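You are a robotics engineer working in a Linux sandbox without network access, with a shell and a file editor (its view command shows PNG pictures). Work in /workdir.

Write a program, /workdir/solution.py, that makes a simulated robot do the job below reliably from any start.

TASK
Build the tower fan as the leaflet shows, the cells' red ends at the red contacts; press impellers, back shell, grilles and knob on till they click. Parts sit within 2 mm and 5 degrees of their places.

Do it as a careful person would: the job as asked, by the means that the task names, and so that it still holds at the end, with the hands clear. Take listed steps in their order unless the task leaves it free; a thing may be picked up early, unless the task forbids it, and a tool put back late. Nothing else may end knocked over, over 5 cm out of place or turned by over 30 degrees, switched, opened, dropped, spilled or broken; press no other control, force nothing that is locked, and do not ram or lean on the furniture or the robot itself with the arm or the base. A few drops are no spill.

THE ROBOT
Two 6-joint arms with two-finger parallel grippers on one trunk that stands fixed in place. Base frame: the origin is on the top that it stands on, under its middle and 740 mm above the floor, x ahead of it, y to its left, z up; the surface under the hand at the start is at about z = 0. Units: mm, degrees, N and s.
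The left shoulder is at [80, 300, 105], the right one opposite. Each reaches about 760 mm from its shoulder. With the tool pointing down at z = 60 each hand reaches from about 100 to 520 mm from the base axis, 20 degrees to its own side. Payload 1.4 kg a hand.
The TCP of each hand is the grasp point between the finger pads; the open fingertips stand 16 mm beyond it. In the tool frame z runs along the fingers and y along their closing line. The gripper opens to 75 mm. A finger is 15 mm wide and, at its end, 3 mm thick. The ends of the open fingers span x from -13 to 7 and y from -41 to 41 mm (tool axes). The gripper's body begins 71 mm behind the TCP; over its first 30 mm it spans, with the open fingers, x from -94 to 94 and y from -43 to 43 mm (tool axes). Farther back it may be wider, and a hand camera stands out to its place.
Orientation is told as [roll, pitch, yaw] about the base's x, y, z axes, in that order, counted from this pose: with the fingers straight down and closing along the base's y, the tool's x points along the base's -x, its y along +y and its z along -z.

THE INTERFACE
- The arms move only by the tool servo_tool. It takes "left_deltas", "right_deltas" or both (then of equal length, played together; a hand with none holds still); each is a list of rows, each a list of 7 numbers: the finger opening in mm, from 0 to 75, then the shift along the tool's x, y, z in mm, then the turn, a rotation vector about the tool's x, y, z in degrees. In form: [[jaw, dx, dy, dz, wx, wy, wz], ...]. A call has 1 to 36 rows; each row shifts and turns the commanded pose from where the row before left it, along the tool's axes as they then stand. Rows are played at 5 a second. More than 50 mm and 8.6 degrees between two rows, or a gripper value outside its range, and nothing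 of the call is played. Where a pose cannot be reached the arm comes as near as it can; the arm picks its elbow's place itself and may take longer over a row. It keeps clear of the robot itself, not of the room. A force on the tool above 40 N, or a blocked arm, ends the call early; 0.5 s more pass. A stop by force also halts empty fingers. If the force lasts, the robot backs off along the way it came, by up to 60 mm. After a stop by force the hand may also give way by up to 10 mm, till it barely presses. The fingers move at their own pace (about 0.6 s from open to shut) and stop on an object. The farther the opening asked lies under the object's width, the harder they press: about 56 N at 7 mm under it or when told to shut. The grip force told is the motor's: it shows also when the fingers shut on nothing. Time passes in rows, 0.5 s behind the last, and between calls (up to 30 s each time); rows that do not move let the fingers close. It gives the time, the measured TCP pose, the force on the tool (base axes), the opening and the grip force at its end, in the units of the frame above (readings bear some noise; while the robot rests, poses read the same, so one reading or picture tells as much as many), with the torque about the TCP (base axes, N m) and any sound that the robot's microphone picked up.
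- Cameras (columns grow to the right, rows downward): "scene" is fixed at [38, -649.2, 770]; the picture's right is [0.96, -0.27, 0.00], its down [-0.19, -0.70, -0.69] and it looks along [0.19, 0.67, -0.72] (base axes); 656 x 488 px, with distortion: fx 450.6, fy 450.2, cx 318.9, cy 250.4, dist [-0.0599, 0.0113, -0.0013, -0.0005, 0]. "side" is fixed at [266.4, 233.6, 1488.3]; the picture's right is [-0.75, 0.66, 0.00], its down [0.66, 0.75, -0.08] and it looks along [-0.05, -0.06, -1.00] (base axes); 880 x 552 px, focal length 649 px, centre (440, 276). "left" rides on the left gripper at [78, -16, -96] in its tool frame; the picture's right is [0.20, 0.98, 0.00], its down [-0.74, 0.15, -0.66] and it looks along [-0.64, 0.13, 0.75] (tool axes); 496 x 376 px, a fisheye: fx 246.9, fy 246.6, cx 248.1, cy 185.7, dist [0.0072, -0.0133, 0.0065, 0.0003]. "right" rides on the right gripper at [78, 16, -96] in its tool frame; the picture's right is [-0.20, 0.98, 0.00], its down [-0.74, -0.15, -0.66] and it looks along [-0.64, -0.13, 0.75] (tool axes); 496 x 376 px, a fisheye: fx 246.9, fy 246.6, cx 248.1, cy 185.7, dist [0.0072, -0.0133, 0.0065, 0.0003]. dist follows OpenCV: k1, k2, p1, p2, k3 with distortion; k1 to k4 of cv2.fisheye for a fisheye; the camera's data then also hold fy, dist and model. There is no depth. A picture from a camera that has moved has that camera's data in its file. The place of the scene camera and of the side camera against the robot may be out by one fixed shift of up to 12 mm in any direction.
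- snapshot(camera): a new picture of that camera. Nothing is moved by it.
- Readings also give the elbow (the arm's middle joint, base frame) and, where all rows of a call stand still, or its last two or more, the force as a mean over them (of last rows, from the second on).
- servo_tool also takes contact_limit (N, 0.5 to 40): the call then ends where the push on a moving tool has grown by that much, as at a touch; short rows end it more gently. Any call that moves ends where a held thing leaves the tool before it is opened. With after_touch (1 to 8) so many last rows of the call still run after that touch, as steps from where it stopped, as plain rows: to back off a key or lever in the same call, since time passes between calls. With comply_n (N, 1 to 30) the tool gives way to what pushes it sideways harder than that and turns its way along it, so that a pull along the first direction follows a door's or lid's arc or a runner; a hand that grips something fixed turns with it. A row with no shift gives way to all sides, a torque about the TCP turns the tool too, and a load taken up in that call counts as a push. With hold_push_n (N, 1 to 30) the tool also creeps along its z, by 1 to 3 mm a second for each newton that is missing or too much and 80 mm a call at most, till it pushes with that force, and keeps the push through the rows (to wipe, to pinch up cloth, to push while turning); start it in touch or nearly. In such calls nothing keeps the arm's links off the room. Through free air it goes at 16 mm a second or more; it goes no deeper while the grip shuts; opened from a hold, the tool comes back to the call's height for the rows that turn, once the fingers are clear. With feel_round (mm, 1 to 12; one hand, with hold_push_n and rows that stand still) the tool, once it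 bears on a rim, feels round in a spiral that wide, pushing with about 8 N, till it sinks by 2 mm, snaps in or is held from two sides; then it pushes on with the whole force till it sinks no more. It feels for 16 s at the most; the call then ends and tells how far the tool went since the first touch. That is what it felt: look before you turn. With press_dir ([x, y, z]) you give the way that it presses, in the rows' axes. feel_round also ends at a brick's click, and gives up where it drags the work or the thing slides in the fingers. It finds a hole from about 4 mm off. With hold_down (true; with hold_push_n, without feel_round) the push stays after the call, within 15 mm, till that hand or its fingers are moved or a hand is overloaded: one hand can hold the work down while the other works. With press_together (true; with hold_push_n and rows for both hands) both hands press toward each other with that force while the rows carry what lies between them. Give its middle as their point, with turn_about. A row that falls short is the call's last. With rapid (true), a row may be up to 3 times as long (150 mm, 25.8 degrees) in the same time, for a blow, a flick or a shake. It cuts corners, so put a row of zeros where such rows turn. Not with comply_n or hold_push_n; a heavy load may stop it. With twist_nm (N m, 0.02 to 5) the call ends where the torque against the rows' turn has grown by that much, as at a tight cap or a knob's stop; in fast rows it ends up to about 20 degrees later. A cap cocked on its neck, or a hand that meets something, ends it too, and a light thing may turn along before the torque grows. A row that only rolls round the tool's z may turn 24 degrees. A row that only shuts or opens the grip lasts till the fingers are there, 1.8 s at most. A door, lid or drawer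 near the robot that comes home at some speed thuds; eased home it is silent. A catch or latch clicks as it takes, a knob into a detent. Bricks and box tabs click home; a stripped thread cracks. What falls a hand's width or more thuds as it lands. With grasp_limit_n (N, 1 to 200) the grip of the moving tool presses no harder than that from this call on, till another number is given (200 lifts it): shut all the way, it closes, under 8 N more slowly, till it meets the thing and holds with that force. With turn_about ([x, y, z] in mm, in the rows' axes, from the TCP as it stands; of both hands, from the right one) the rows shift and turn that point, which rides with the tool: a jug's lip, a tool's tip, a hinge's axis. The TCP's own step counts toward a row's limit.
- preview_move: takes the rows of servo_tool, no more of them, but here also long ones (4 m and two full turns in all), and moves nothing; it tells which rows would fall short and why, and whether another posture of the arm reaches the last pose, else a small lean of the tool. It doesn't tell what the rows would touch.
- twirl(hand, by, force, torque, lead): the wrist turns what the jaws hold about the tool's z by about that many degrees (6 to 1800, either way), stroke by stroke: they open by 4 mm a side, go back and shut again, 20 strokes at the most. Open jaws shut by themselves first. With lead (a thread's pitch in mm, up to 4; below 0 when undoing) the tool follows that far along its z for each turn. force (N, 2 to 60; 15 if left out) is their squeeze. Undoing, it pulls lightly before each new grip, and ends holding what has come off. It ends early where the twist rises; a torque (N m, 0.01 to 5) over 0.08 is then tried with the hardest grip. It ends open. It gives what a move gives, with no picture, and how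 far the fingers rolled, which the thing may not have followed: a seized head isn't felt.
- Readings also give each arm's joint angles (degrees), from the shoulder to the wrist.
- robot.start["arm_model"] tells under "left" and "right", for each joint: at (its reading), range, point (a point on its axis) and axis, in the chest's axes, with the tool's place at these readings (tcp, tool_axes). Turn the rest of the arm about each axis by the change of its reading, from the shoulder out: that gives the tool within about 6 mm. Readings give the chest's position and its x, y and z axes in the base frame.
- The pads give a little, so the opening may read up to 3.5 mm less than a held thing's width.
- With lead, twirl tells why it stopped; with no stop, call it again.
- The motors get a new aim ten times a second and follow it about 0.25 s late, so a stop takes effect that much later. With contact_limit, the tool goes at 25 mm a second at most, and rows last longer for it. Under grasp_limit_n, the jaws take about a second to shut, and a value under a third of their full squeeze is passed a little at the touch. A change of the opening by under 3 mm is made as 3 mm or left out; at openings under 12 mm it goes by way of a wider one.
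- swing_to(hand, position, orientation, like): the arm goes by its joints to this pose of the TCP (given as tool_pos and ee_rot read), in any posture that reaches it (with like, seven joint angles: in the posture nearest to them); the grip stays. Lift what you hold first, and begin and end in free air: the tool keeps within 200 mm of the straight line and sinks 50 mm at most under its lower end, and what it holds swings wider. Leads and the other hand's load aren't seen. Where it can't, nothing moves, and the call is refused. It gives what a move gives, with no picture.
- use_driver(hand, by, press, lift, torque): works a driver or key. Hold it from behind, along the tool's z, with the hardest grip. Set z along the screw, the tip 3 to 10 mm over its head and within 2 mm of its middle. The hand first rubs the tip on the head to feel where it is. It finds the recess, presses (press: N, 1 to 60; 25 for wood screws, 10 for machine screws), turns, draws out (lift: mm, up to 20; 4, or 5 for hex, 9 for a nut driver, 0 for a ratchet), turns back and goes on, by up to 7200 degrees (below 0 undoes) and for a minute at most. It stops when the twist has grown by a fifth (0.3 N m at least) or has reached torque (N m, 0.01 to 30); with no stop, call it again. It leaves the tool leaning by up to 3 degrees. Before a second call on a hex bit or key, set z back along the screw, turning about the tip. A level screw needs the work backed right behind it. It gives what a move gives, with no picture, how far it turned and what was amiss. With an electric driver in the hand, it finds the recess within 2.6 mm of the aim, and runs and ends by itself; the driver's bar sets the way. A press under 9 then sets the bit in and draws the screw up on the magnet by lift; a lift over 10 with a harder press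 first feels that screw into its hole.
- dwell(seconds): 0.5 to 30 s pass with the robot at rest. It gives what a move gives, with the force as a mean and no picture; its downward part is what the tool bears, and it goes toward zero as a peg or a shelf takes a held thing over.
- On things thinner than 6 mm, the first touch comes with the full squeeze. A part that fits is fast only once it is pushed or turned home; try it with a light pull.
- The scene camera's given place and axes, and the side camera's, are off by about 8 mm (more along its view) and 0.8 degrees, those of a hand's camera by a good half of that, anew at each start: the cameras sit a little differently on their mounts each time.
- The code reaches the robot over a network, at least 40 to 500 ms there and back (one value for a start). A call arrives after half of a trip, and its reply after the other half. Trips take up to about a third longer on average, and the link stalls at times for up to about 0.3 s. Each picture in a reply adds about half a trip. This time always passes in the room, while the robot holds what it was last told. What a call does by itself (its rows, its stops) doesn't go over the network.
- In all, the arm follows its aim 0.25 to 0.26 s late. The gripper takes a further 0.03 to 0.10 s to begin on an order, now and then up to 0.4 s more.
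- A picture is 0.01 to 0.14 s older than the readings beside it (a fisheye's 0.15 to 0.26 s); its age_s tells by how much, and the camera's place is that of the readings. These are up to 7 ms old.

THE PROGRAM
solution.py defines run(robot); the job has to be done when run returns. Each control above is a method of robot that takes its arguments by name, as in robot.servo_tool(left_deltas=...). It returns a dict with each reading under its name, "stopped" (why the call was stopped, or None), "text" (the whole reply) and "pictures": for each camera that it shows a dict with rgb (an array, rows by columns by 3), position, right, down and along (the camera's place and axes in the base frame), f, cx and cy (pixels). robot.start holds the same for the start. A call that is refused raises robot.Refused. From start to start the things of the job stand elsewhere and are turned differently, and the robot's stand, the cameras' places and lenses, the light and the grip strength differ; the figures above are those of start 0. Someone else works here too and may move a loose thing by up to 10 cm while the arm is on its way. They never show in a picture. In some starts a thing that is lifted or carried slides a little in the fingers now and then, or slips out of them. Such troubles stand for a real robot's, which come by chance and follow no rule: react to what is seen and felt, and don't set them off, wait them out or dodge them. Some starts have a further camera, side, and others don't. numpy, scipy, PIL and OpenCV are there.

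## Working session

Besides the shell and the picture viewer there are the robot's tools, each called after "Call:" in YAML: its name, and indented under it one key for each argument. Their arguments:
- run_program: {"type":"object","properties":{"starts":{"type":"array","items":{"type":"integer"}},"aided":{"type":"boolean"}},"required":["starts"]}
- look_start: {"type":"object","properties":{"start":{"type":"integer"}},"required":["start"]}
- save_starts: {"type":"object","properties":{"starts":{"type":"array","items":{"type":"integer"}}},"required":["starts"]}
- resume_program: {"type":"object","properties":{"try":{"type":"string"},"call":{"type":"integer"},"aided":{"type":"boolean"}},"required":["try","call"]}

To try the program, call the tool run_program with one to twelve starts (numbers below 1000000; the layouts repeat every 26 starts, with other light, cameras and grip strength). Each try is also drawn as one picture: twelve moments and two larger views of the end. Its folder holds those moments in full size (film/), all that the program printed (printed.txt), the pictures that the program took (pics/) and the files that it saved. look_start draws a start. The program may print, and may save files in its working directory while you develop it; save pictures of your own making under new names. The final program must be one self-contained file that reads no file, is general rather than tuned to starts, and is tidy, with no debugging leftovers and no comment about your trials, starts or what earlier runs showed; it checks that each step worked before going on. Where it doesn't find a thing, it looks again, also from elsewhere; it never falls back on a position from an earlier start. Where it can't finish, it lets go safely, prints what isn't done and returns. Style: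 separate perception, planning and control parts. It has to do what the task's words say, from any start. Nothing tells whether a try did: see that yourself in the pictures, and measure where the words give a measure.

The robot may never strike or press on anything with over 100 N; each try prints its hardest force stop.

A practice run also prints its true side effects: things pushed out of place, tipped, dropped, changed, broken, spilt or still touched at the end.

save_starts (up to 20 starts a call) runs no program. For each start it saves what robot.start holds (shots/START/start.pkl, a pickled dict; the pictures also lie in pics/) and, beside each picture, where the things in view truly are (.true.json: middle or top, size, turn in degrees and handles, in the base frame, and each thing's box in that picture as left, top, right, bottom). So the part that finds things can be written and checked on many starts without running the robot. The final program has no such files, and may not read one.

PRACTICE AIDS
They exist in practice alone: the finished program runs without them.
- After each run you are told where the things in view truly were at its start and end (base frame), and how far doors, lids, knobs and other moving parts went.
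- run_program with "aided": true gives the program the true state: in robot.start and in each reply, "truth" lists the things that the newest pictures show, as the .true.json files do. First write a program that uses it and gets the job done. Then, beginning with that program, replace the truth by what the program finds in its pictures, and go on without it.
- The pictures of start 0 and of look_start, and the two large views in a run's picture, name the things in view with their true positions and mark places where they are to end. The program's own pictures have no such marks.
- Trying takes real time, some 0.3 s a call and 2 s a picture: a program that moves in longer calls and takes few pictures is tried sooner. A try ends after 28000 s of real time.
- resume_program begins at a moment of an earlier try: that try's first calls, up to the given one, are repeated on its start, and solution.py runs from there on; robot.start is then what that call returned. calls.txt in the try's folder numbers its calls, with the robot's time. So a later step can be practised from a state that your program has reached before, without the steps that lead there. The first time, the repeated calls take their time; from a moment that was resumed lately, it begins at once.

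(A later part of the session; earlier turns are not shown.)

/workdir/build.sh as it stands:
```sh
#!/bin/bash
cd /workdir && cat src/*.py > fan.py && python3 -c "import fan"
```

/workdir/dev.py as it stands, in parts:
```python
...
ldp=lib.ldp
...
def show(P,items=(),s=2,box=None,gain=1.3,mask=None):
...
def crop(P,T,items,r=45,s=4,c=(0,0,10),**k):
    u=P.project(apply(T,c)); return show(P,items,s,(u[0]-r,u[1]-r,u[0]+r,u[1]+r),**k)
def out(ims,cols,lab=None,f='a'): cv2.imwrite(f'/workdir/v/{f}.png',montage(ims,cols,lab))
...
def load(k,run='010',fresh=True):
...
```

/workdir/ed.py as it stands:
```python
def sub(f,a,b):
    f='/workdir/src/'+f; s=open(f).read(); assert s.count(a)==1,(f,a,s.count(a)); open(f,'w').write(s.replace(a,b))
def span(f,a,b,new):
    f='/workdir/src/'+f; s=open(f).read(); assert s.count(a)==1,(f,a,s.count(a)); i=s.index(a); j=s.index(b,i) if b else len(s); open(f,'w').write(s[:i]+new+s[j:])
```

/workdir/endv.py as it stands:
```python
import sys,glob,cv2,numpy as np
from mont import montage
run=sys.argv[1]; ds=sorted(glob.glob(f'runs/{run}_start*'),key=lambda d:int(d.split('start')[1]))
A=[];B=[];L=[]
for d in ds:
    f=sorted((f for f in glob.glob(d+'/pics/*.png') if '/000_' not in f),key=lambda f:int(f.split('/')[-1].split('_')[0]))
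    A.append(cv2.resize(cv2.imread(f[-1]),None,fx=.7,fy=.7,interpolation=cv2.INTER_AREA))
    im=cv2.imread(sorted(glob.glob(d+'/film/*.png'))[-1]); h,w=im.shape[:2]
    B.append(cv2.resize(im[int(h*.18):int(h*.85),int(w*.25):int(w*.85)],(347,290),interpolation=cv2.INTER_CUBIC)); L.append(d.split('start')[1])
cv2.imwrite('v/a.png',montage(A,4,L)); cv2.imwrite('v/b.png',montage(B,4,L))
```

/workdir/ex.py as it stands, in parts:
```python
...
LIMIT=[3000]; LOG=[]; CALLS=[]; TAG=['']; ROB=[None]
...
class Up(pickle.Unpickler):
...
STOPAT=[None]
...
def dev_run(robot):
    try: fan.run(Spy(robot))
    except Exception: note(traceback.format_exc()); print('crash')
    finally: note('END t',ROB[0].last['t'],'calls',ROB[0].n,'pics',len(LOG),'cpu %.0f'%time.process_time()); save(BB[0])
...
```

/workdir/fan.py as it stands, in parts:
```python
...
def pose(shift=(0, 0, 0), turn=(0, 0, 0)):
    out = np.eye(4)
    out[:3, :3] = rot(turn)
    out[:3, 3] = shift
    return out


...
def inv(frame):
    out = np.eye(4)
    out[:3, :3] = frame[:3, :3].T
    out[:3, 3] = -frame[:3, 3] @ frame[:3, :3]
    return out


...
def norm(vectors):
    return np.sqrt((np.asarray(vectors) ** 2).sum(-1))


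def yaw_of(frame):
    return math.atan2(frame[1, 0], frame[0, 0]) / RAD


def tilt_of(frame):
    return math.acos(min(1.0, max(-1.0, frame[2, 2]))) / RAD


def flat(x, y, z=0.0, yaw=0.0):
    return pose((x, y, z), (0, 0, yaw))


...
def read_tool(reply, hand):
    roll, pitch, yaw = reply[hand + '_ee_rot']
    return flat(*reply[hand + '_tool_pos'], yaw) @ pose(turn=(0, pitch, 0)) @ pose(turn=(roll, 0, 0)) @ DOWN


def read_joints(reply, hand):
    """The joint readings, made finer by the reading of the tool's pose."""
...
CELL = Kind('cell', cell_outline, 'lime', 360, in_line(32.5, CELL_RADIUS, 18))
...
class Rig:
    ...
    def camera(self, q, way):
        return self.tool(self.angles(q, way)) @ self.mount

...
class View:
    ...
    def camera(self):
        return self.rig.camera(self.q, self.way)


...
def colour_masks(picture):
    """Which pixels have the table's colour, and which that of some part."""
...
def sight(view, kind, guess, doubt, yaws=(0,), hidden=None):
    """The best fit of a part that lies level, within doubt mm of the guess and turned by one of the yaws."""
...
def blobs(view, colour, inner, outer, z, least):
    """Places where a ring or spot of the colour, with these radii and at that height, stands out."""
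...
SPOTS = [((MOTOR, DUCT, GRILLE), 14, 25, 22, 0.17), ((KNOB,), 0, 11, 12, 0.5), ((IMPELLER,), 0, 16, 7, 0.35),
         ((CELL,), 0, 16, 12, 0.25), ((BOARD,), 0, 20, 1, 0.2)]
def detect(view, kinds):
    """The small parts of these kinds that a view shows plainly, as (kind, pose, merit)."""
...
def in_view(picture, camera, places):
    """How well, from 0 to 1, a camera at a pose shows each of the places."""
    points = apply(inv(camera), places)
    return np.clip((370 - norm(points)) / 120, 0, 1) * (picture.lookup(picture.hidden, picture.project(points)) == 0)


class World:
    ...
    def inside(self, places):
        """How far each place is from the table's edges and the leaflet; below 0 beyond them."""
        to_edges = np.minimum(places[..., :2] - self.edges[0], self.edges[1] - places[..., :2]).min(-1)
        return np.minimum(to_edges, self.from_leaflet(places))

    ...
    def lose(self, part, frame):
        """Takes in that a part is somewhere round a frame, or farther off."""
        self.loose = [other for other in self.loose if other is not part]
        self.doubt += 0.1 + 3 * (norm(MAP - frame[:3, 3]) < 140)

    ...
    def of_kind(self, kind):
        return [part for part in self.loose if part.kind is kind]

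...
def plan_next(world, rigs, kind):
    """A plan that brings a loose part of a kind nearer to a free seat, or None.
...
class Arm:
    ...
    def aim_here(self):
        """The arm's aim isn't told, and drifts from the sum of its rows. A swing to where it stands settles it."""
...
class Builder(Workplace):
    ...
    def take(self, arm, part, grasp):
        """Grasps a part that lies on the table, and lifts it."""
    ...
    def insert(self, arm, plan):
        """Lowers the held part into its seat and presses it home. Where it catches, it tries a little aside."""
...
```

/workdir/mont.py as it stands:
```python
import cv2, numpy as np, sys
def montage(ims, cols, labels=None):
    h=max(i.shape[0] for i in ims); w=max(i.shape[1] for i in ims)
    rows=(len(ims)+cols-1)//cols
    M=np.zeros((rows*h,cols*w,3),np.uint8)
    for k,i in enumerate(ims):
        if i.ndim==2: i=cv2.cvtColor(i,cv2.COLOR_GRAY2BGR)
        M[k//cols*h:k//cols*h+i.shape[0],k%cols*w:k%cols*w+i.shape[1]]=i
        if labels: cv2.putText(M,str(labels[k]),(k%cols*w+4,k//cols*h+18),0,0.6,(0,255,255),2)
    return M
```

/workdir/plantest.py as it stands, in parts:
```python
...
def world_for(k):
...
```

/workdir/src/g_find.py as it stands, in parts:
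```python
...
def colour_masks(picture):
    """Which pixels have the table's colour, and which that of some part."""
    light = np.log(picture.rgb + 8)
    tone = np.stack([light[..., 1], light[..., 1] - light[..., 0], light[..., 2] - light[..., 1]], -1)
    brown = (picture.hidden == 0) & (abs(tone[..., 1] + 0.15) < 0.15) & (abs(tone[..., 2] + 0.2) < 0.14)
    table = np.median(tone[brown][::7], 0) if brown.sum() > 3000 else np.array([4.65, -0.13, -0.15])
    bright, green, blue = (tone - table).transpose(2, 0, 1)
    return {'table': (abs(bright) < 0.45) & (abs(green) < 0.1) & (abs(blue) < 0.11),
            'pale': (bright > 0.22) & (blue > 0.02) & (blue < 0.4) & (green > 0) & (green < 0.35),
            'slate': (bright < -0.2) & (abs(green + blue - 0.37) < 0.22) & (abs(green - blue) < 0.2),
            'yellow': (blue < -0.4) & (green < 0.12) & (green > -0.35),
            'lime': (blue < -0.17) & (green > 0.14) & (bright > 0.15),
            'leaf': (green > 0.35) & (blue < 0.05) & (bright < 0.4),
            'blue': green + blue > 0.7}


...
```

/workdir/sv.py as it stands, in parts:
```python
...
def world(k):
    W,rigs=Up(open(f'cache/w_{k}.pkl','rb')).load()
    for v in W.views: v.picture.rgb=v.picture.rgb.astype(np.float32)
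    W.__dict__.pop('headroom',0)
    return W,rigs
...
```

```bash
cd /workdir && export OMP_NUM_THREADS=1 && cat > sol_218.py <<'E'
import sys,glob
sys.path.insert(0,"/workdir")
import ex, fan
from fan import CELL, read_joints, read_tool
def restore(B):
    robot=ex.ROB[0]
    u=ex.Up(open(glob.glob('/workdir/runs/032_start218/ck_511_*.pkl')[0],'rb')); u.robot=robot; d,n,p,p2=u.load()
    B.__dict__.update(d); B.parked=set()
    for a in B.arms:
        a.reply=robot.start; a.q=read_joints(robot.start,a.hand); a.aim=read_tool(robot.start,a.hand); a.load=None
        a.jaw=float(min(75,max(0,a.width))); a.aim_here()
    for p in B.world.of_kind(CELL): B.world.lose(p,p.pose)
    return True
ex.restore=restore
def run(robot):
    ex.LIMIT[0]=420; ex.STOPAT[0]=['board']; ex.dev_run(robot)
E
ls runs/032_start218/ck_511*; python3 - <<'E'
import glob,ex
from fan import *
u=ex.Up(open(glob.glob('/workdir/runs/032_start218/ck_511_*.pkl')[0],'rb')); u.robot=None; d,n,p,p2=u.load()
W=d['world']; print([(p.kind.name,p.pose[:2,3].round().tolist()) for p in W.built], W.shell[:3,3], W.leaflet, len(W.views))
c=W.of_kind(CELL)[0]; c.pose=flat(606,447,0,yaw_of(c.pose)+2); p=plan_next(W,d['rigs'],CELL); print(p and (p.take.yaw,p.take.lean,p.take.roll,p.take.shift,p.take.ease,p.seated))
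E
sed -n 538,546p runs/031_start218/calls.txt; cp sol_218.py solution.py
```

```text
runs/032_start218/ck_511_670.10.pkl
538 725.2 s preview_move
539 726.6 s servo_tool
540 727.7 s servo_tool
541 727.8 s preview_move
542 730.0 s servo_tool
543 745.2 s swing_to
544 745.4 s preview_move
545 747.8 s servo_tool
546 747.8 s snapshotTraceback (most recent call last):
  File "<stdin>", line 5, in <module>
  File "/workdir/ex.py", line 85, in plan_
    if p: note(kind.name.upper(),'LR'[p.take.rig.side<0],p.part.pose[:3,3],'->','seat' if p.seated else 'table',p.frame[:2,3],'yaw',p.take.yaw,p.put.yaw,'lean',p.take.lean,'roll',p.take.roll,p.take.shift if any(p.take.shift) else '','ease %.0f'%p.ease,'ck',ROB[0].n,'t %.0f'%ROB[0].last['t'])
                                                                                                                                                                                                                                                                 ^^^^^^^^
AttributeError: 'NoneType' object has no attribute 'n'
```

Call:
resume_program:
  try: "031_start218"
  call: 542
  aided: true

```text
start 218: the program ran to its end; ended at 1149 s after 211 calls; force stops 0; side effects: none; picture: runs/033_start218/film.png
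truly, at the start (base frame, mm): tower fan motor middle [340.0, 672.0, 20.0], turned 3.0 degrees; air duct middle [152.0, 197.0, 13.0], turned -156.0 degrees; tower fan motor middle [205.0, 515.0, 20.0], turned 25.0 degrees; air duct middle [248.0, -128.0, 13.0], turned -68.0 degrees; tower fan motor middle [128.0, 613.0, 20.0], turned 31.0 degrees; air duct middle [108.0, -155.0, 13.0], turned 68.0 degrees; red-tipped cell middle [307.0, 548.0, 17.0], turned -85.0 degrees; red-tipped cell middle [558.0, 530.0, 9.0], turned -168.0 degrees; control board middle [342.0, -84.0, 26.0], turned 3.0 degrees; impeller middle [368.0, 450.0, 7.0], turned -37.0 degrees; impeller middle [436.0, 550.0, 7.0], turned -119.0 degrees; impeller middle [403.0, 696.0, 7.0], turned -82.0 degrees; tower fan back shell middle [403.0, 161.0, 21.0], turned -94.0 degrees; speed knob middle [244.0, -220.0, 8.0], turned 109.0 degrees; inlet grille middle [428.0, -161.0, 6.0], turned 173.0 degrees; inlet grille middle [140.0, 36.0, 6.0], turned -143.0 degrees
truly, at the end (base frame, mm): tower fan motor middle [279.0, 212.0, 29.0], turned 137.0 degrees; air duct middle [279.0, 150.0, 50.0], turned 130.0 degrees; tower fan motor middle [279.0, 150.0, 29.0], turned -126.0 degrees; air duct middle [279.0, 212.0, 50.0], turned -173.0 degrees; tower fan motor middle [279.0, 88.0, 29.0], turned -134.0 degrees; air duct middle [279.0, 88.0, 50.0], turned -21.0 degrees; red-tipped cell middle [263.0, 285.0, 30.0], turned -90.0 degrees; red-tipped cell middle [610.0, 437.0, 9.0], turned -165.0 degrees; control board middle [342.0, -84.0, 26.0], turned 3.0 degrees; impeller middle [279.0, 150.0, 49.0], turned -158.0 degrees; impeller middle [279.0, 88.0, 49.0], turned 120.0 degrees; impeller middle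 [279.0, 212.0, 49.0], turned 142.0 degrees; tower fan back shell middle [403.0, 161.0, 21.0], turned -94.0 degrees; speed knob middle [244.0, -220.0, 8.0], turned 109.0 degrees; inlet grille middle [428.0, -161.0, 6.0], turned 173.0 degrees; inlet grille middle [140.0, 36.0, 6.0], turned -143.0 degrees
```

```bash
cd /workdir && export OMP_NUM_THREADS=1 && cp best_030.py solution.py; cut -c1-160 runs/033_start218/notes.txt | head -70; cat > lw2.py <<'E'
from dev import *
D=ldp(f'runs/{sys.argv[1]}/log.pkl'); groups=[]; last=-9
for c in D['calls']:
    if c['tag']=='lower' and 'aim' in c:
        if c['n']-last>3: groups.append([])
        groups[-1].append(c); last=c['n']
for g in groups[:3]:
    print(g[0]['n'],'q',g[0]['q'].round(0))
    for c in g[:14:2]: print('   ',c['n'],'aim',c['aim'][1:4].round(2),'a-q',(c['aim']-c['q']).round(2),'p',c['tool'][:3,3].round(1),'F',c['reply'][c['h']+'_ft_force'],c['reply'][c['h']+'_torque'])
E
python3 lw2.py 033_start218
```

```text
  further 7 []
SEARCH cell 7 calls
CELL L [607.9 447.5 0.0] -> table [180.0 128.0] yaw 180 180 lean 32 roll -20  ease -44 ck 10 t 744
  seen [608.7 448.3 0.6] truth [2.7 -0.4 9.0] z[-3.0, 21.0] tilt 30 yaw -166.0
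  seen [610.5 449.1 1.3] truth [4.7 -0.0 9.0] z[-3.0, 21.0] tilt 30 yaw -166.0
  lower 13 [-2.1 -0.4 3.2] [-0.6 1.2 8.1]
  STOP 34 servo_tool {'stopped': 'stopped in row 5 (left hand): the held thing left the tool; the commanded pose is now the measured one', 't': 779.1, "left joi
PRINT Trying again: the left arm was stopped: stopped in row 5 (left hand): the held thing left the tool; the commanded pose is now the measured one.
  further 4 ['cell']
  further 7 ['cell']
  further 7 ['cell']
  further 4 ['cell']
  further 7 ['cell']
  further 7 ['cell']
  further 5 ['cell']
  further 4 ['cell']
  further 4 ['cell']
  further 7 ['cell']
  further 7 ['cell']
  further 7 ['cell']
  further 7 ['cell']
  further 7 ['cell']
  further 7 ['cell']
  further 4 ['cell']
  further 4 ['cell']
  further 5 ['cell']
  further 4 ['cell']
  further 5 ['cell']
  further 7 ['cell']
  further 4 ['cell']
  further 7 ['cell']
  further 4 ['cell']
  further 7 ['cell']
  further 7 ['cell']
  further 4 ['cell']
  further 4 ['cell']
  further 7 ['cell']
  further 7 ['cell']
PRINT Not done, as no cell is to be seen. Still to be built in: cell, board, back shell, grille, knob.
END t 1149.40 calls 211 pics 33 cpu 116
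19 q [-23.  48.  65.  33.  68.   1.]
    19 aim [48.89 66.75 30.55] a-q [-0.22  1.3   1.67 -2.34 -0.    0.41] p [599.2 449.1  24.6] F [1.1, 0.5, 5.9] [0.09, 0.19, 0.0]
    21 aim [49.12 66.58 30.47] a-q [ 0.12  1.62  1.2  -1.9   0.14  0.06] p [599.9 449.1  24.6] F [4.4, 3.0, 9.0] [0.04, 0.27, 0.03]
    23 aim [49.29 66.5  30.4 ] a-q [-0.2   1.52  1.42 -1.29  0.86  0.12] p [602.8 451.6  24.6] F [3.1, 1.8, 7.7] [0.05, 0.24, 0.02]
    25 aim [49.08 67.   30.11] a-q [ 0.04  1.61  1.41 -1.5   0.78  0.03] p [601.1 451.5  24. ] F [4.1, 3.7, 8.8] [0.07, 0.29, 0.0]
    27 aim [48.98 67.13 30.07] a-q [ 0.12  1.82  1.14 -1.71 -0.05  0.05] p [599.6 450.2  24.7] F [4.2, 2.5, 8.3] [0.08, 0.25, 0.05]
    30 aim [49.08 66.92 30.17] a-q [ 0.19  1.94  0.95 -1.92 -0.05 -0.72] p [598.4 450.2  24.5] F [-0.6, 1.2, 8.1] [0.03, 0.24, 0.13]
```

View /workdir/runs/033_start218/film.png

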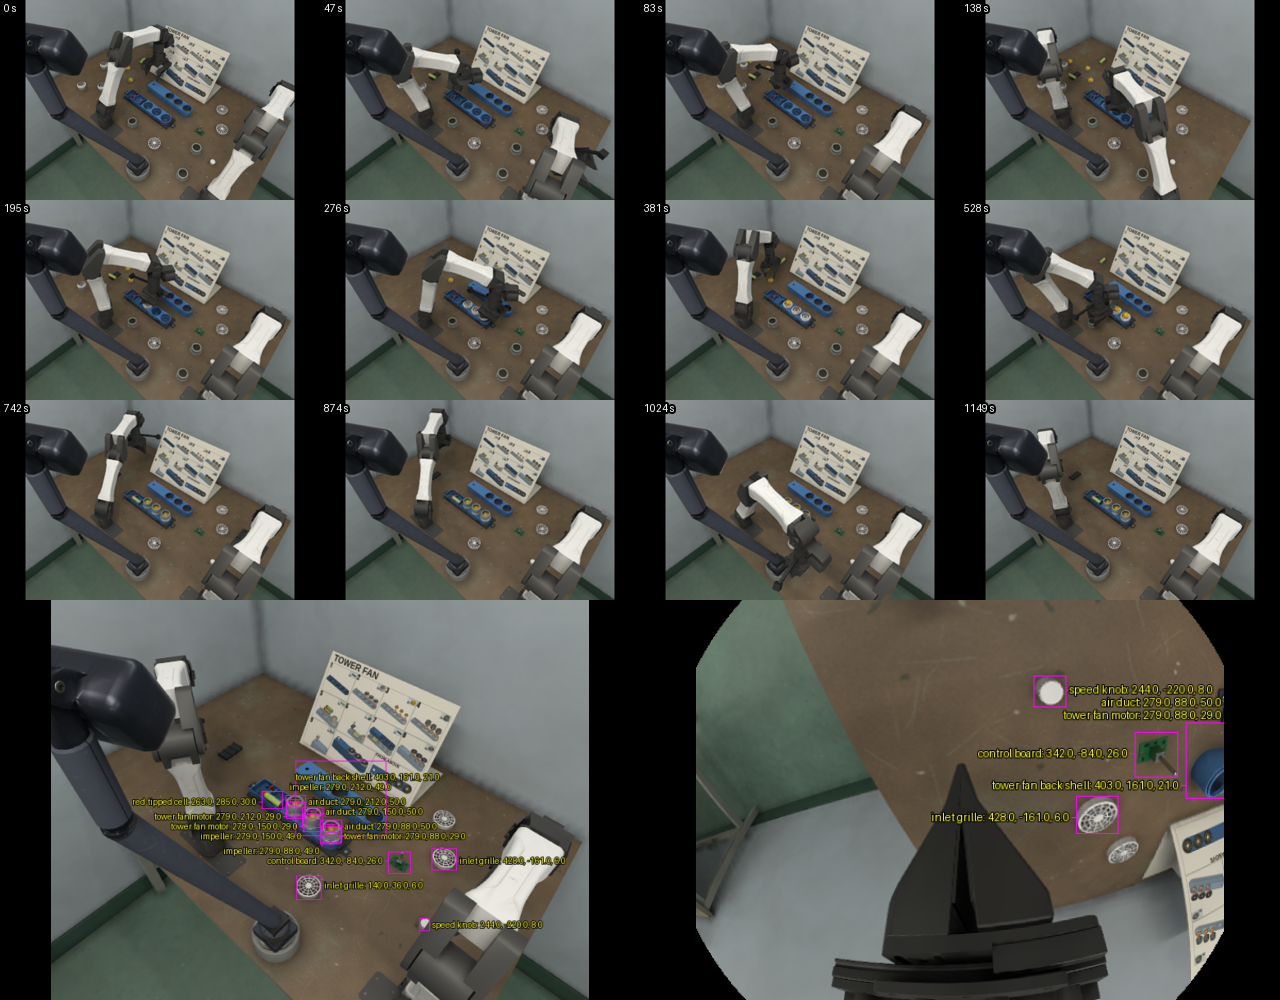

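```bash
cd /workdir && export OMP_NUM_THREADS=1 && cat > t1.py <<'E'
from dev import *
rigs,V,D=load(218,'033',False)
import ex
u=ex.Up(open(glob.glob('/workdir/runs/032_start218/ck_511_*.pkl')[0],'rb')); u.robot=None; d,n,p,p2=u.load(); W=d['world']
print('leaflet',W.leaflet,'edges',W.edges.tolist(),'inside',W.inside(np.array([610,437,0.])),W.inside(np.array([606,447,0.])))
for t in V[0].truth:
    if 'leaf' in t['name'] or 'stand' in t['name']: print(t)
for c in D['calls']:
    if 28<=c['n']<=38 and 'aim' in c: r=c['reply']; print(c['n'],c['tag'],c['tool'][:3,3].round(1),r['left_ft_force'],r['left_torque'],r['left_grip_width'],r['left_grip_force'],c['q'].round(1))
c=np.array([610,437,9.]); ims=[];lab=[]
sel=[v for v in V if v.tag=='take']+sorted((v for v in V if v.n>34),key=lambda v:-float(in_view(v.picture,v.camera,c))*400+norm(v.camera[:3,3]-c))[:4]
for v in sel:
    print(v.n,v.tag,v.camera[:3,3].round(),float(in_view(v.picture,v.camera,c)),[(k.name,s[:3,3].round(),round(m,2)) for k,s,m in detect(v,[CELL])])
    ims.append(show(v.picture,[],s=.95,gain=1.6)); lab.append(str(v.n))
out(ims,3,lab)
E
python3 t1.py; python3 -c "
import json,glob
for f in glob.glob('/workdir/shots/10/*.true.json')+glob.glob('/workdir/shots/10/pics/*.true.json'):
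    d=json.load(open(f)); d=d if isinstance(d,list) else d.get('things',d)
    print([t for t in d if isinstance(t,dict) and not any(k in t['name'] for k in ('motor','duct','cell','impeller','grille','knob','board','shell'))])
"
```

```text
leaflet [520. 216.] edges [[-60.0, -408.0], [732.0, 832.0]] inside 7.0 17.0
28 lower [599.7 450.4  29.9] [-5.3, -2.7, -2.2] [0.03, -0.08, -0.02] 26.0 0.0 [-22.8  46.8  65.1  32.8  68.2   0.9]
30 lower [598.4 450.2  24.5] [-0.6, 1.2, 8.1] [0.03, 0.24, 0.13] 25.9 0.0 [-22.9  47.1  66.   32.1  68.2   0.8]
31 grips [598.5 450.   25.5] [1.9, 1.9, 1.9] [0.08, 0.06, 0.01] 25.9 0.2 [-22.9  47.   65.9  32.2  68.2   0.9]
32 grips [598.7 449.8  25.6] [3.2, 1.8, 1.2] [-0.03, 0.04, 0.01] 16.2 53.2 [-22.8  47.   65.9  32.2  68.2   0.9]
35 take [598.9 449.9  51.2] [0.7, 0.5, 0.5] [0.0, 0.02, 0.02] 0.0 40.7 [-22.9  45.9  61.9  37.   68.2   0.9]
37 recover [598.7 450.9 109.7] [-12.0, -5.5, -3.5] [0.06, -0.09, -0.03] 0.0 41.1 [-22.8  45.5  49.7  48.7  68.3   1. ]
14 take [496. 420. 120.] 1.0 [('cell', array([607., 448.,   2.]), np.float64(1.22))]
17 take [496. 421.  85.] 1.0 []
41 look_further [567. 416. 219.] 1.0 []
55 look_further [502. 388. 205.] 1.0 []
190 look_further [494. 530. 216.] 0.959792672883547 []
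136 look_further [488. 528. 214.] 0.9569761216297756 []
[]
[]
[]
[]
```

View /workdir/v/a.png

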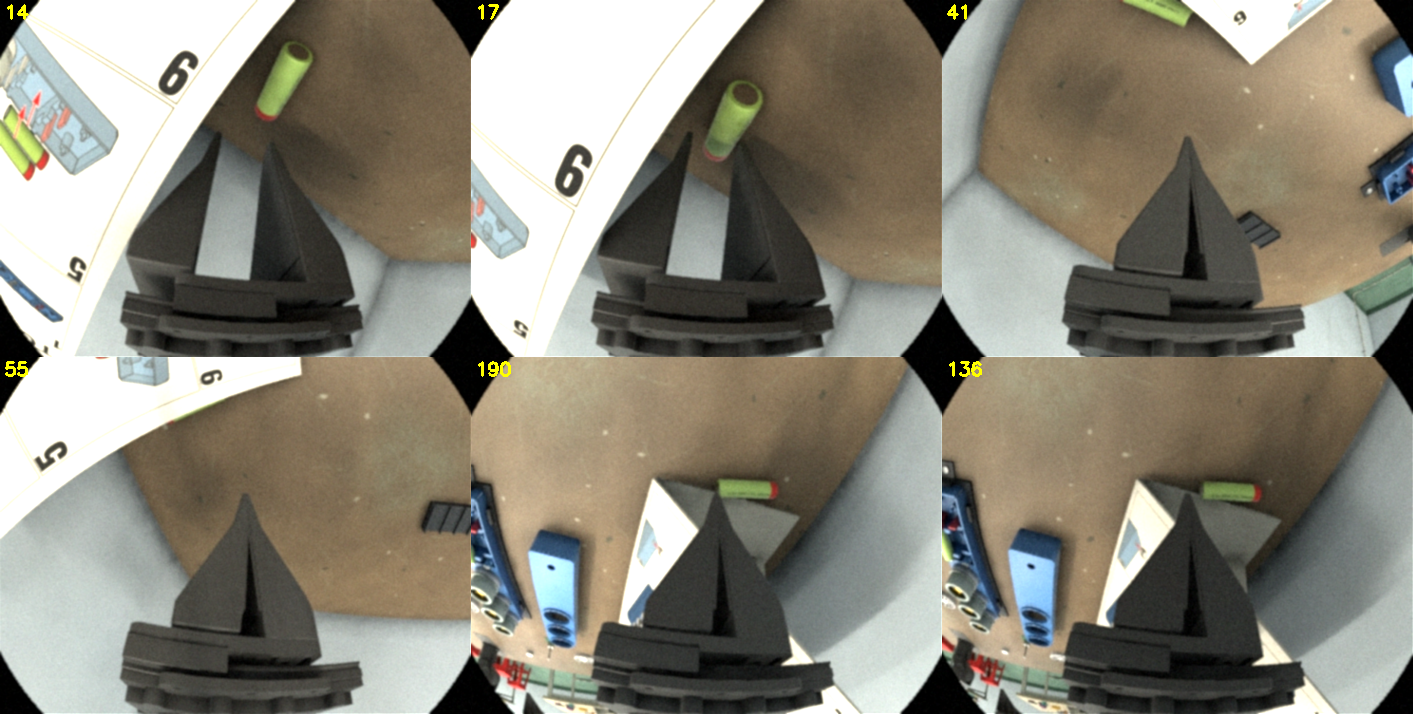

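```bash
cd /workdir && export OMP_NUM_THREADS=1 && cat > t1.py <<'E'
from dev import *
rigs,V,D=load(218,'033',False)
c=np.array([610,437,9.]); ims=[];lab=[]
spot=next(s for a,*s in SPOTS if CELL in a)
for v in V:
    if v.n<35 or in_view(v.picture,v.camera,c)<.2: continue
    B=blobs(v,'lime',*spot); d=norm(B-c[:2]) if len(B) else np.array([99]); i=d.argmin()
    xy=B[i] if d.min()<30 else c[:2]
    f=sight(v,CELL,flat(*xy,4),12,np.arange(0,360,10)); s=v.camera@f.seen_at
    print(v.n,'dist %.0f inview %.2f blob %.0f'%(norm(v.camera[:3,3]-c),in_view(v.picture,v.camera,c),d.min()),'sup %.2f shown %.2f'%(f.support,f.shown),s[:3,3],'tilt %.1f yaw %.0f'%(tilt_of(s),yaw_of(s)))
    im=crop(v.picture,inv(v.camera)@flat(*c),[(f.seen_at,CELL.outline)],r=50,s=2.2,c=(0,0,0),gain=1.6); ims.append(im); lab.append(str(v.n))
    ims.append(crop(v.picture,inv(v.camera)@flat(*c),[],r=50,s=2.2,c=(0,0,0),gain=1.6,mask=~colour_masks(v.picture)['lime'])); lab.append('')
out(ims[:18],6,lab[:18])
E
python3 t1.py; grep -n "def cell_outline" -A22 src/d_shapes.py
```

```text
41 dist 215 inview 1.00 blob 12 sup 0.87 shown 0.43 [613.17 437.18   4.02] tilt 0.0 yaw -165
55 dist 229 inview 1.00 blob 99 sup 0.42 shown 1.00 [612.46 437.92   3.88] tilt 0.0 yaw -163
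136 dist 255 inview 0.96 blob 99 sup 0.84 shown 1.00 [612.54 437.61   3.87] tilt 0.0 yaw -165
190 dist 255 inview 0.96 blob 99 sup 0.87 shown 0.93 [611.79 438.11   4.92] tilt 0.0 yaw -165
152:def cell_outline(eye, spacing):
153-    eye = apply(inv(CELL_AXIS), eye)
154-
155-    def hoop(z, far_side, way, tint):
156-        middle = bearing(eye) + 180 * far_side
157-        return arc((0, 0, z), CELL_RADIUS, spacing / 1.5, tint, middle - 65 * way, middle + 65 * way)
158-
159-    ends = [hoop(z, eye[2] / z > 1, 1 if eye[2] > z else -1, tint) for z, tint in ((-32.1, LIME), (32.0, CRIMSON))]
160-    return placed(CELL_AXIS, np.vstack([flanks(eye, CELL_RADIUS, -30.5, 23.3, spacing, LIME, False),
161-                                        hoop(24.6, False, 1, CRIMSON)] + ends))
162-
163-
164-def board_outline(eye, spacing):
165-    edge = polyline([(-15, -23, 0.9), (15, -23, 0.9), (15, 23, 0.9), (-15, 23, 0.9), (-15, -23, 0.9)], spacing, LEAF)
166-    holes = [ring(-2.3, 0.9, spacing / 1.5, LEAF, 0, y) for y in (-17, 17)]
167-    return in_sight(np.vstack([edge] + holes), eye, BOARD_TUBES)
168-
169-
170-@dataclass(frozen=True, eq=False)
171-class Kind:
172-    name: str
173-    outline: Callable
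174-    colour: str
```

View /workdir/v/a.png

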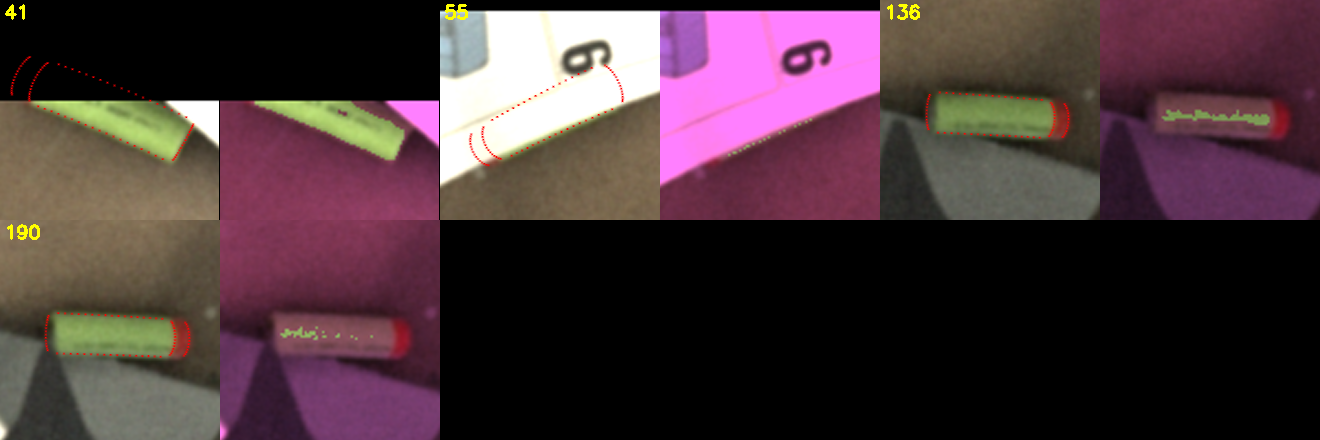

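```bash
cd /workdir && export OMP_NUM_THREADS=1 && python3 - <<'E'
from ed import *
sub('g_find.py',"'lime': (blue < -0.17) & (green > 0.14) & (bright > 0.15),","'lime': (blue < -0.17) & (green > 0.14) & (bright > -0.3),")
E
./build.sh && python3 t1.py && head -20 plantest.py && cat > t2.py <<'E'
from plantest import *
import best_030 as old
t0=time.time()
for k in range(int(sys.argv[1]),26,2):
    W,rigs=world_for(k); cells=[p.pose for p in W.of_kind(CELL)]; r=[]
    spot=next(s for a,*s in SPOTS if CELL in a); nb=[0,0]; hit=[0,0]; bad=[[],[]]
    for v in W.views:
        for i,(m,kind) in enumerate(((old,old.CELL),(sys.modules['fan'],CELL))):
            nb[i]+=len(m.blobs(v,'lime',*spot))
            for _,s,me in m.detect(v,[kind]):
                if min(norm((s-c)[:2,3]) for c in cells)<17: hit[i]+=1
                else: bad[i].append((s[:2,3].round().tolist(),round(float(me),2),round(float(W.inside(s[:3,3])))))
    print(k,len(W.views),'blobs',nb,'hits',hit,'false',bad,flush=True)
    if time.time()-t0>200: break
E
(timeout 400 python3 t2.py 0 > o1.txt 2>&1 & timeout 400 python3 t2.py 1 > o2.txt 2>&1; wait; cat o1.txt o2.txt)
```

```text
41 dist 215 inview 1.00 blob 12 sup 0.87 shown 0.43 [613.17 437.18   4.02] tilt 0.0 yaw -165
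55 dist 229 inview 1.00 blob 99 sup 0.42 shown 1.00 [612.46 437.92   3.88] tilt 0.0 yaw -163
136 dist 255 inview 0.96 blob 1 sup 0.84 shown 1.00 [612.6  437.58   3.76] tilt 0.0 yaw -165
190 dist 255 inview 0.96 blob 4 sup 0.87 shown 0.93 [611.79 438.1    4.91] tilt 0.0 yaw -165
from dev import *
import sv,truths
def world_for(k):
    W,rigs=sv.world(k); W.mishaps=[]; W.draw_map(); T=truths.truth(k)
    L=[Part(sv.kind_of(t),flat(*t['centre'][:2],8 if t['foot_top_z'][0]>4 else 0,t['yaw'])) for t in T]
    for p in L:
        c=[q for q in W.of_kind(p.kind) if norm((q.pose-p.pose)[:2,3])<20]
        if c and p.kind in (CELL,BOARD,BACK): p.pose=flat(*p.pose[:3,3],yaw_of(c[0].pose))
    g=[q for q in W.of_kind(GRILLE) if all(norm((q.pose-p.pose)[:2,3])>30 for p in L)]
    W.loose=L+sorted(g,key=lambda q:-q.merit)[:1]
    return W,rigs
if __name__=='__main__':
  for k in [int(x) for x in sys.argv[1].split(',') if x] if ',' in sys.argv[1] else range(int(sys.argv[1]),26,2):
    W,rigs=world_for(k); o=[]; t0=time.time()
    for kind in KIT:
        n=0
        while free_seats(W,kind) and W.of_kind(kind) and n<8:
            p=plan_next(W,rigs,kind); n+=1
            if not p: o.append(f'**{kind.name[:3]} NONE {[q.pose[:2,3].round().tolist() for q in W.of_kind(kind)]}**'); [W.loose.remove(q) for q in W.of_kind(kind)]; break
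            s=f"{kind.name[:3]}{'LR'[p.take.rig.side<0]}{p.take.ease:.0f},{p.put.ease:.0f}"+(f"/{p.take.lean}" if p.take.lean else '')+(f"r{p.take.roll}" if p.take.roll else '')
0 20 blobs [12, 19] hits [10, 10] false [[], []]
2 20 blobs [12, 14] hits [11, 11] false [[], []]
4 20 blobs [12, 15] hits [10, 10] false [[], []]
6 20 blobs [13, 18] hits [8, 9] false [[], []]
8 20 blobs [15, 24] hits [13, 13] false [[], []]
10 20 blobs [8, 14] hits [8, 8] false [[], []]
12 20 blobs [15, 22] hits [12, 13] false [[], []]
14 20 blobs [16, 26] hits [15, 16] false [[], []]
16 20 blobs [8, 11] hits [5, 6] false [[], []]
18 20 blobs [10, 15] hits [9, 9] false [[], []]
20 20 blobs [13, 17] hits [10, 10] false [[], []]
22 20 blobs [12, 14] hits [9, 9] false [[], [([345.0, 528.0], 0.19, 177)]]
24 20 blobs [13, 21] hits [12, 13] false [[], []]
1 20 blobs [15, 19] hits [11, 10] false [[], []]
3 20 blobs [15, 21] hits [12, 12] false [[], []]
5 20 blobs [13, 21] hits [11, 11] false [[], []]
7 20 blobs [11, 15] hits [8, 8] false [[], []]
9 20 blobs [12, 21] hits [10, 10] false [[], []]
11 20 blobs [14, 18] hits [11, 11] false [[], []]
13 20 blobs [13, 14] hits [10, 10] false [[], []]
15 20 blobs [13, 13] hits [12, 12] false [[], []]
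17 20 blobs [11, 17] hits [9, 9] false [[], []]
19 20 blobs [16, 26] hits [15, 15] false [[], []]
21 20 blobs [12, 13] hits [9, 9] false [[], []]
23 20 blobs [16, 20] hits [9, 8] false [[], []]
25 20 blobs [11, 21] hits [7, 7] false [[], []]
```

```bash
cd /workdir && cmp solution.py best_030.py && echo "solution = best_030" ; ./build.sh; diff best_030.py fan.py; awk 'length>120' fan.py | wc -l; wc -l fan.py; ls
```

```text
solution = best_030
717c717
<             'lime': (blue < -0.17) & (green > 0.14) & (bright > 0.15),
---
>             'lime': (blue < -0.17) & (green > 0.14) & (bright > -0.3),
1801,1803c1801,1806
<         """Comes straight down to a pose, and tries again till its height is right within slack."""
<         allowance = np.zeros(3)
<         for _ in range(7):
---
>         """Comes straight down to a pose, and tries again till its height is right within slack.
> 
>         The table may hold a fingertip up a little, so more is allowed at a touch, and from try to try.
>         """
>         allowance, most = np.zeros(3), 3.5
>         for extra in (0, *np.linspace(0, most, 6)):
1806c1809,1810
<             if abs(miss[2]) < slack and norm(miss[:2]) < 3.5:
---
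>             touches = miss[2] > 0 and self.reply[self.hand + '_ft_force'][2] > 9
>             if abs(miss[2]) < slack + (most if touches else extra) and norm(miss[:2]) < 3.5 + extra / 2:
1808c1812
<             if miss[2] > 0 and self.reply[self.hand + '_ft_force'][2] > 9:
---
>             if touches:
0
2306 fan.py
__pycache__
aimfit.py
best_026.py
best_030.py
bias.py
bk.py
bk2.py
bk3.py
build.sh
bv.py
cache
cand_030.py
cellx.py
cellx2.py
cellx3.py
cl.py
cz.py
dev.py
ed.py
endv.py
endw.py
ex.py
fan.py
fp.py
g3.py
hv.py
i1.pkl
i2.pkl
ins.py
lib.py
low.py
lw.py
lw2.py
mont.py
notes.txt
o1.txt
o2.txt
old
pics
plantest.py
plot.py
probe.py
probe_b.pkl
pt0.txt
pt1.txt
pt2.txt
pv.py
pw.py
rt.py
rt2.py
rt3.py
runs
seq.py
shells.pkl
shots
sol_218.py
sol_askew.py
sol_cells.py
sol_dev.py
sol_survey.py
solution.py
src
src_bak_018
src_bak_019
src_bak_025
src_bak_026
src_bak_030
st2.py
st3.py
st4.py
st5.py
start0
stops.py
stray.py
summ.sh
sv.py
t.py
t1.py
t2.py
tipz.py
truths.py
v
why.py
z.py
```

```bash
cd /workdir && export OMP_NUM_THREADS=1 && python3 endv.py 031 && cp v/a.png v/a031.png; python3 endw.py 031; ls -la v/a.png v/b.png
```

```text
-rw-r--r-- 1 agent agent 1632479 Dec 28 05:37 v/a.png
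-rw-r--r-- 1 agent agent 1672713 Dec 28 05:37 v/b.png
```

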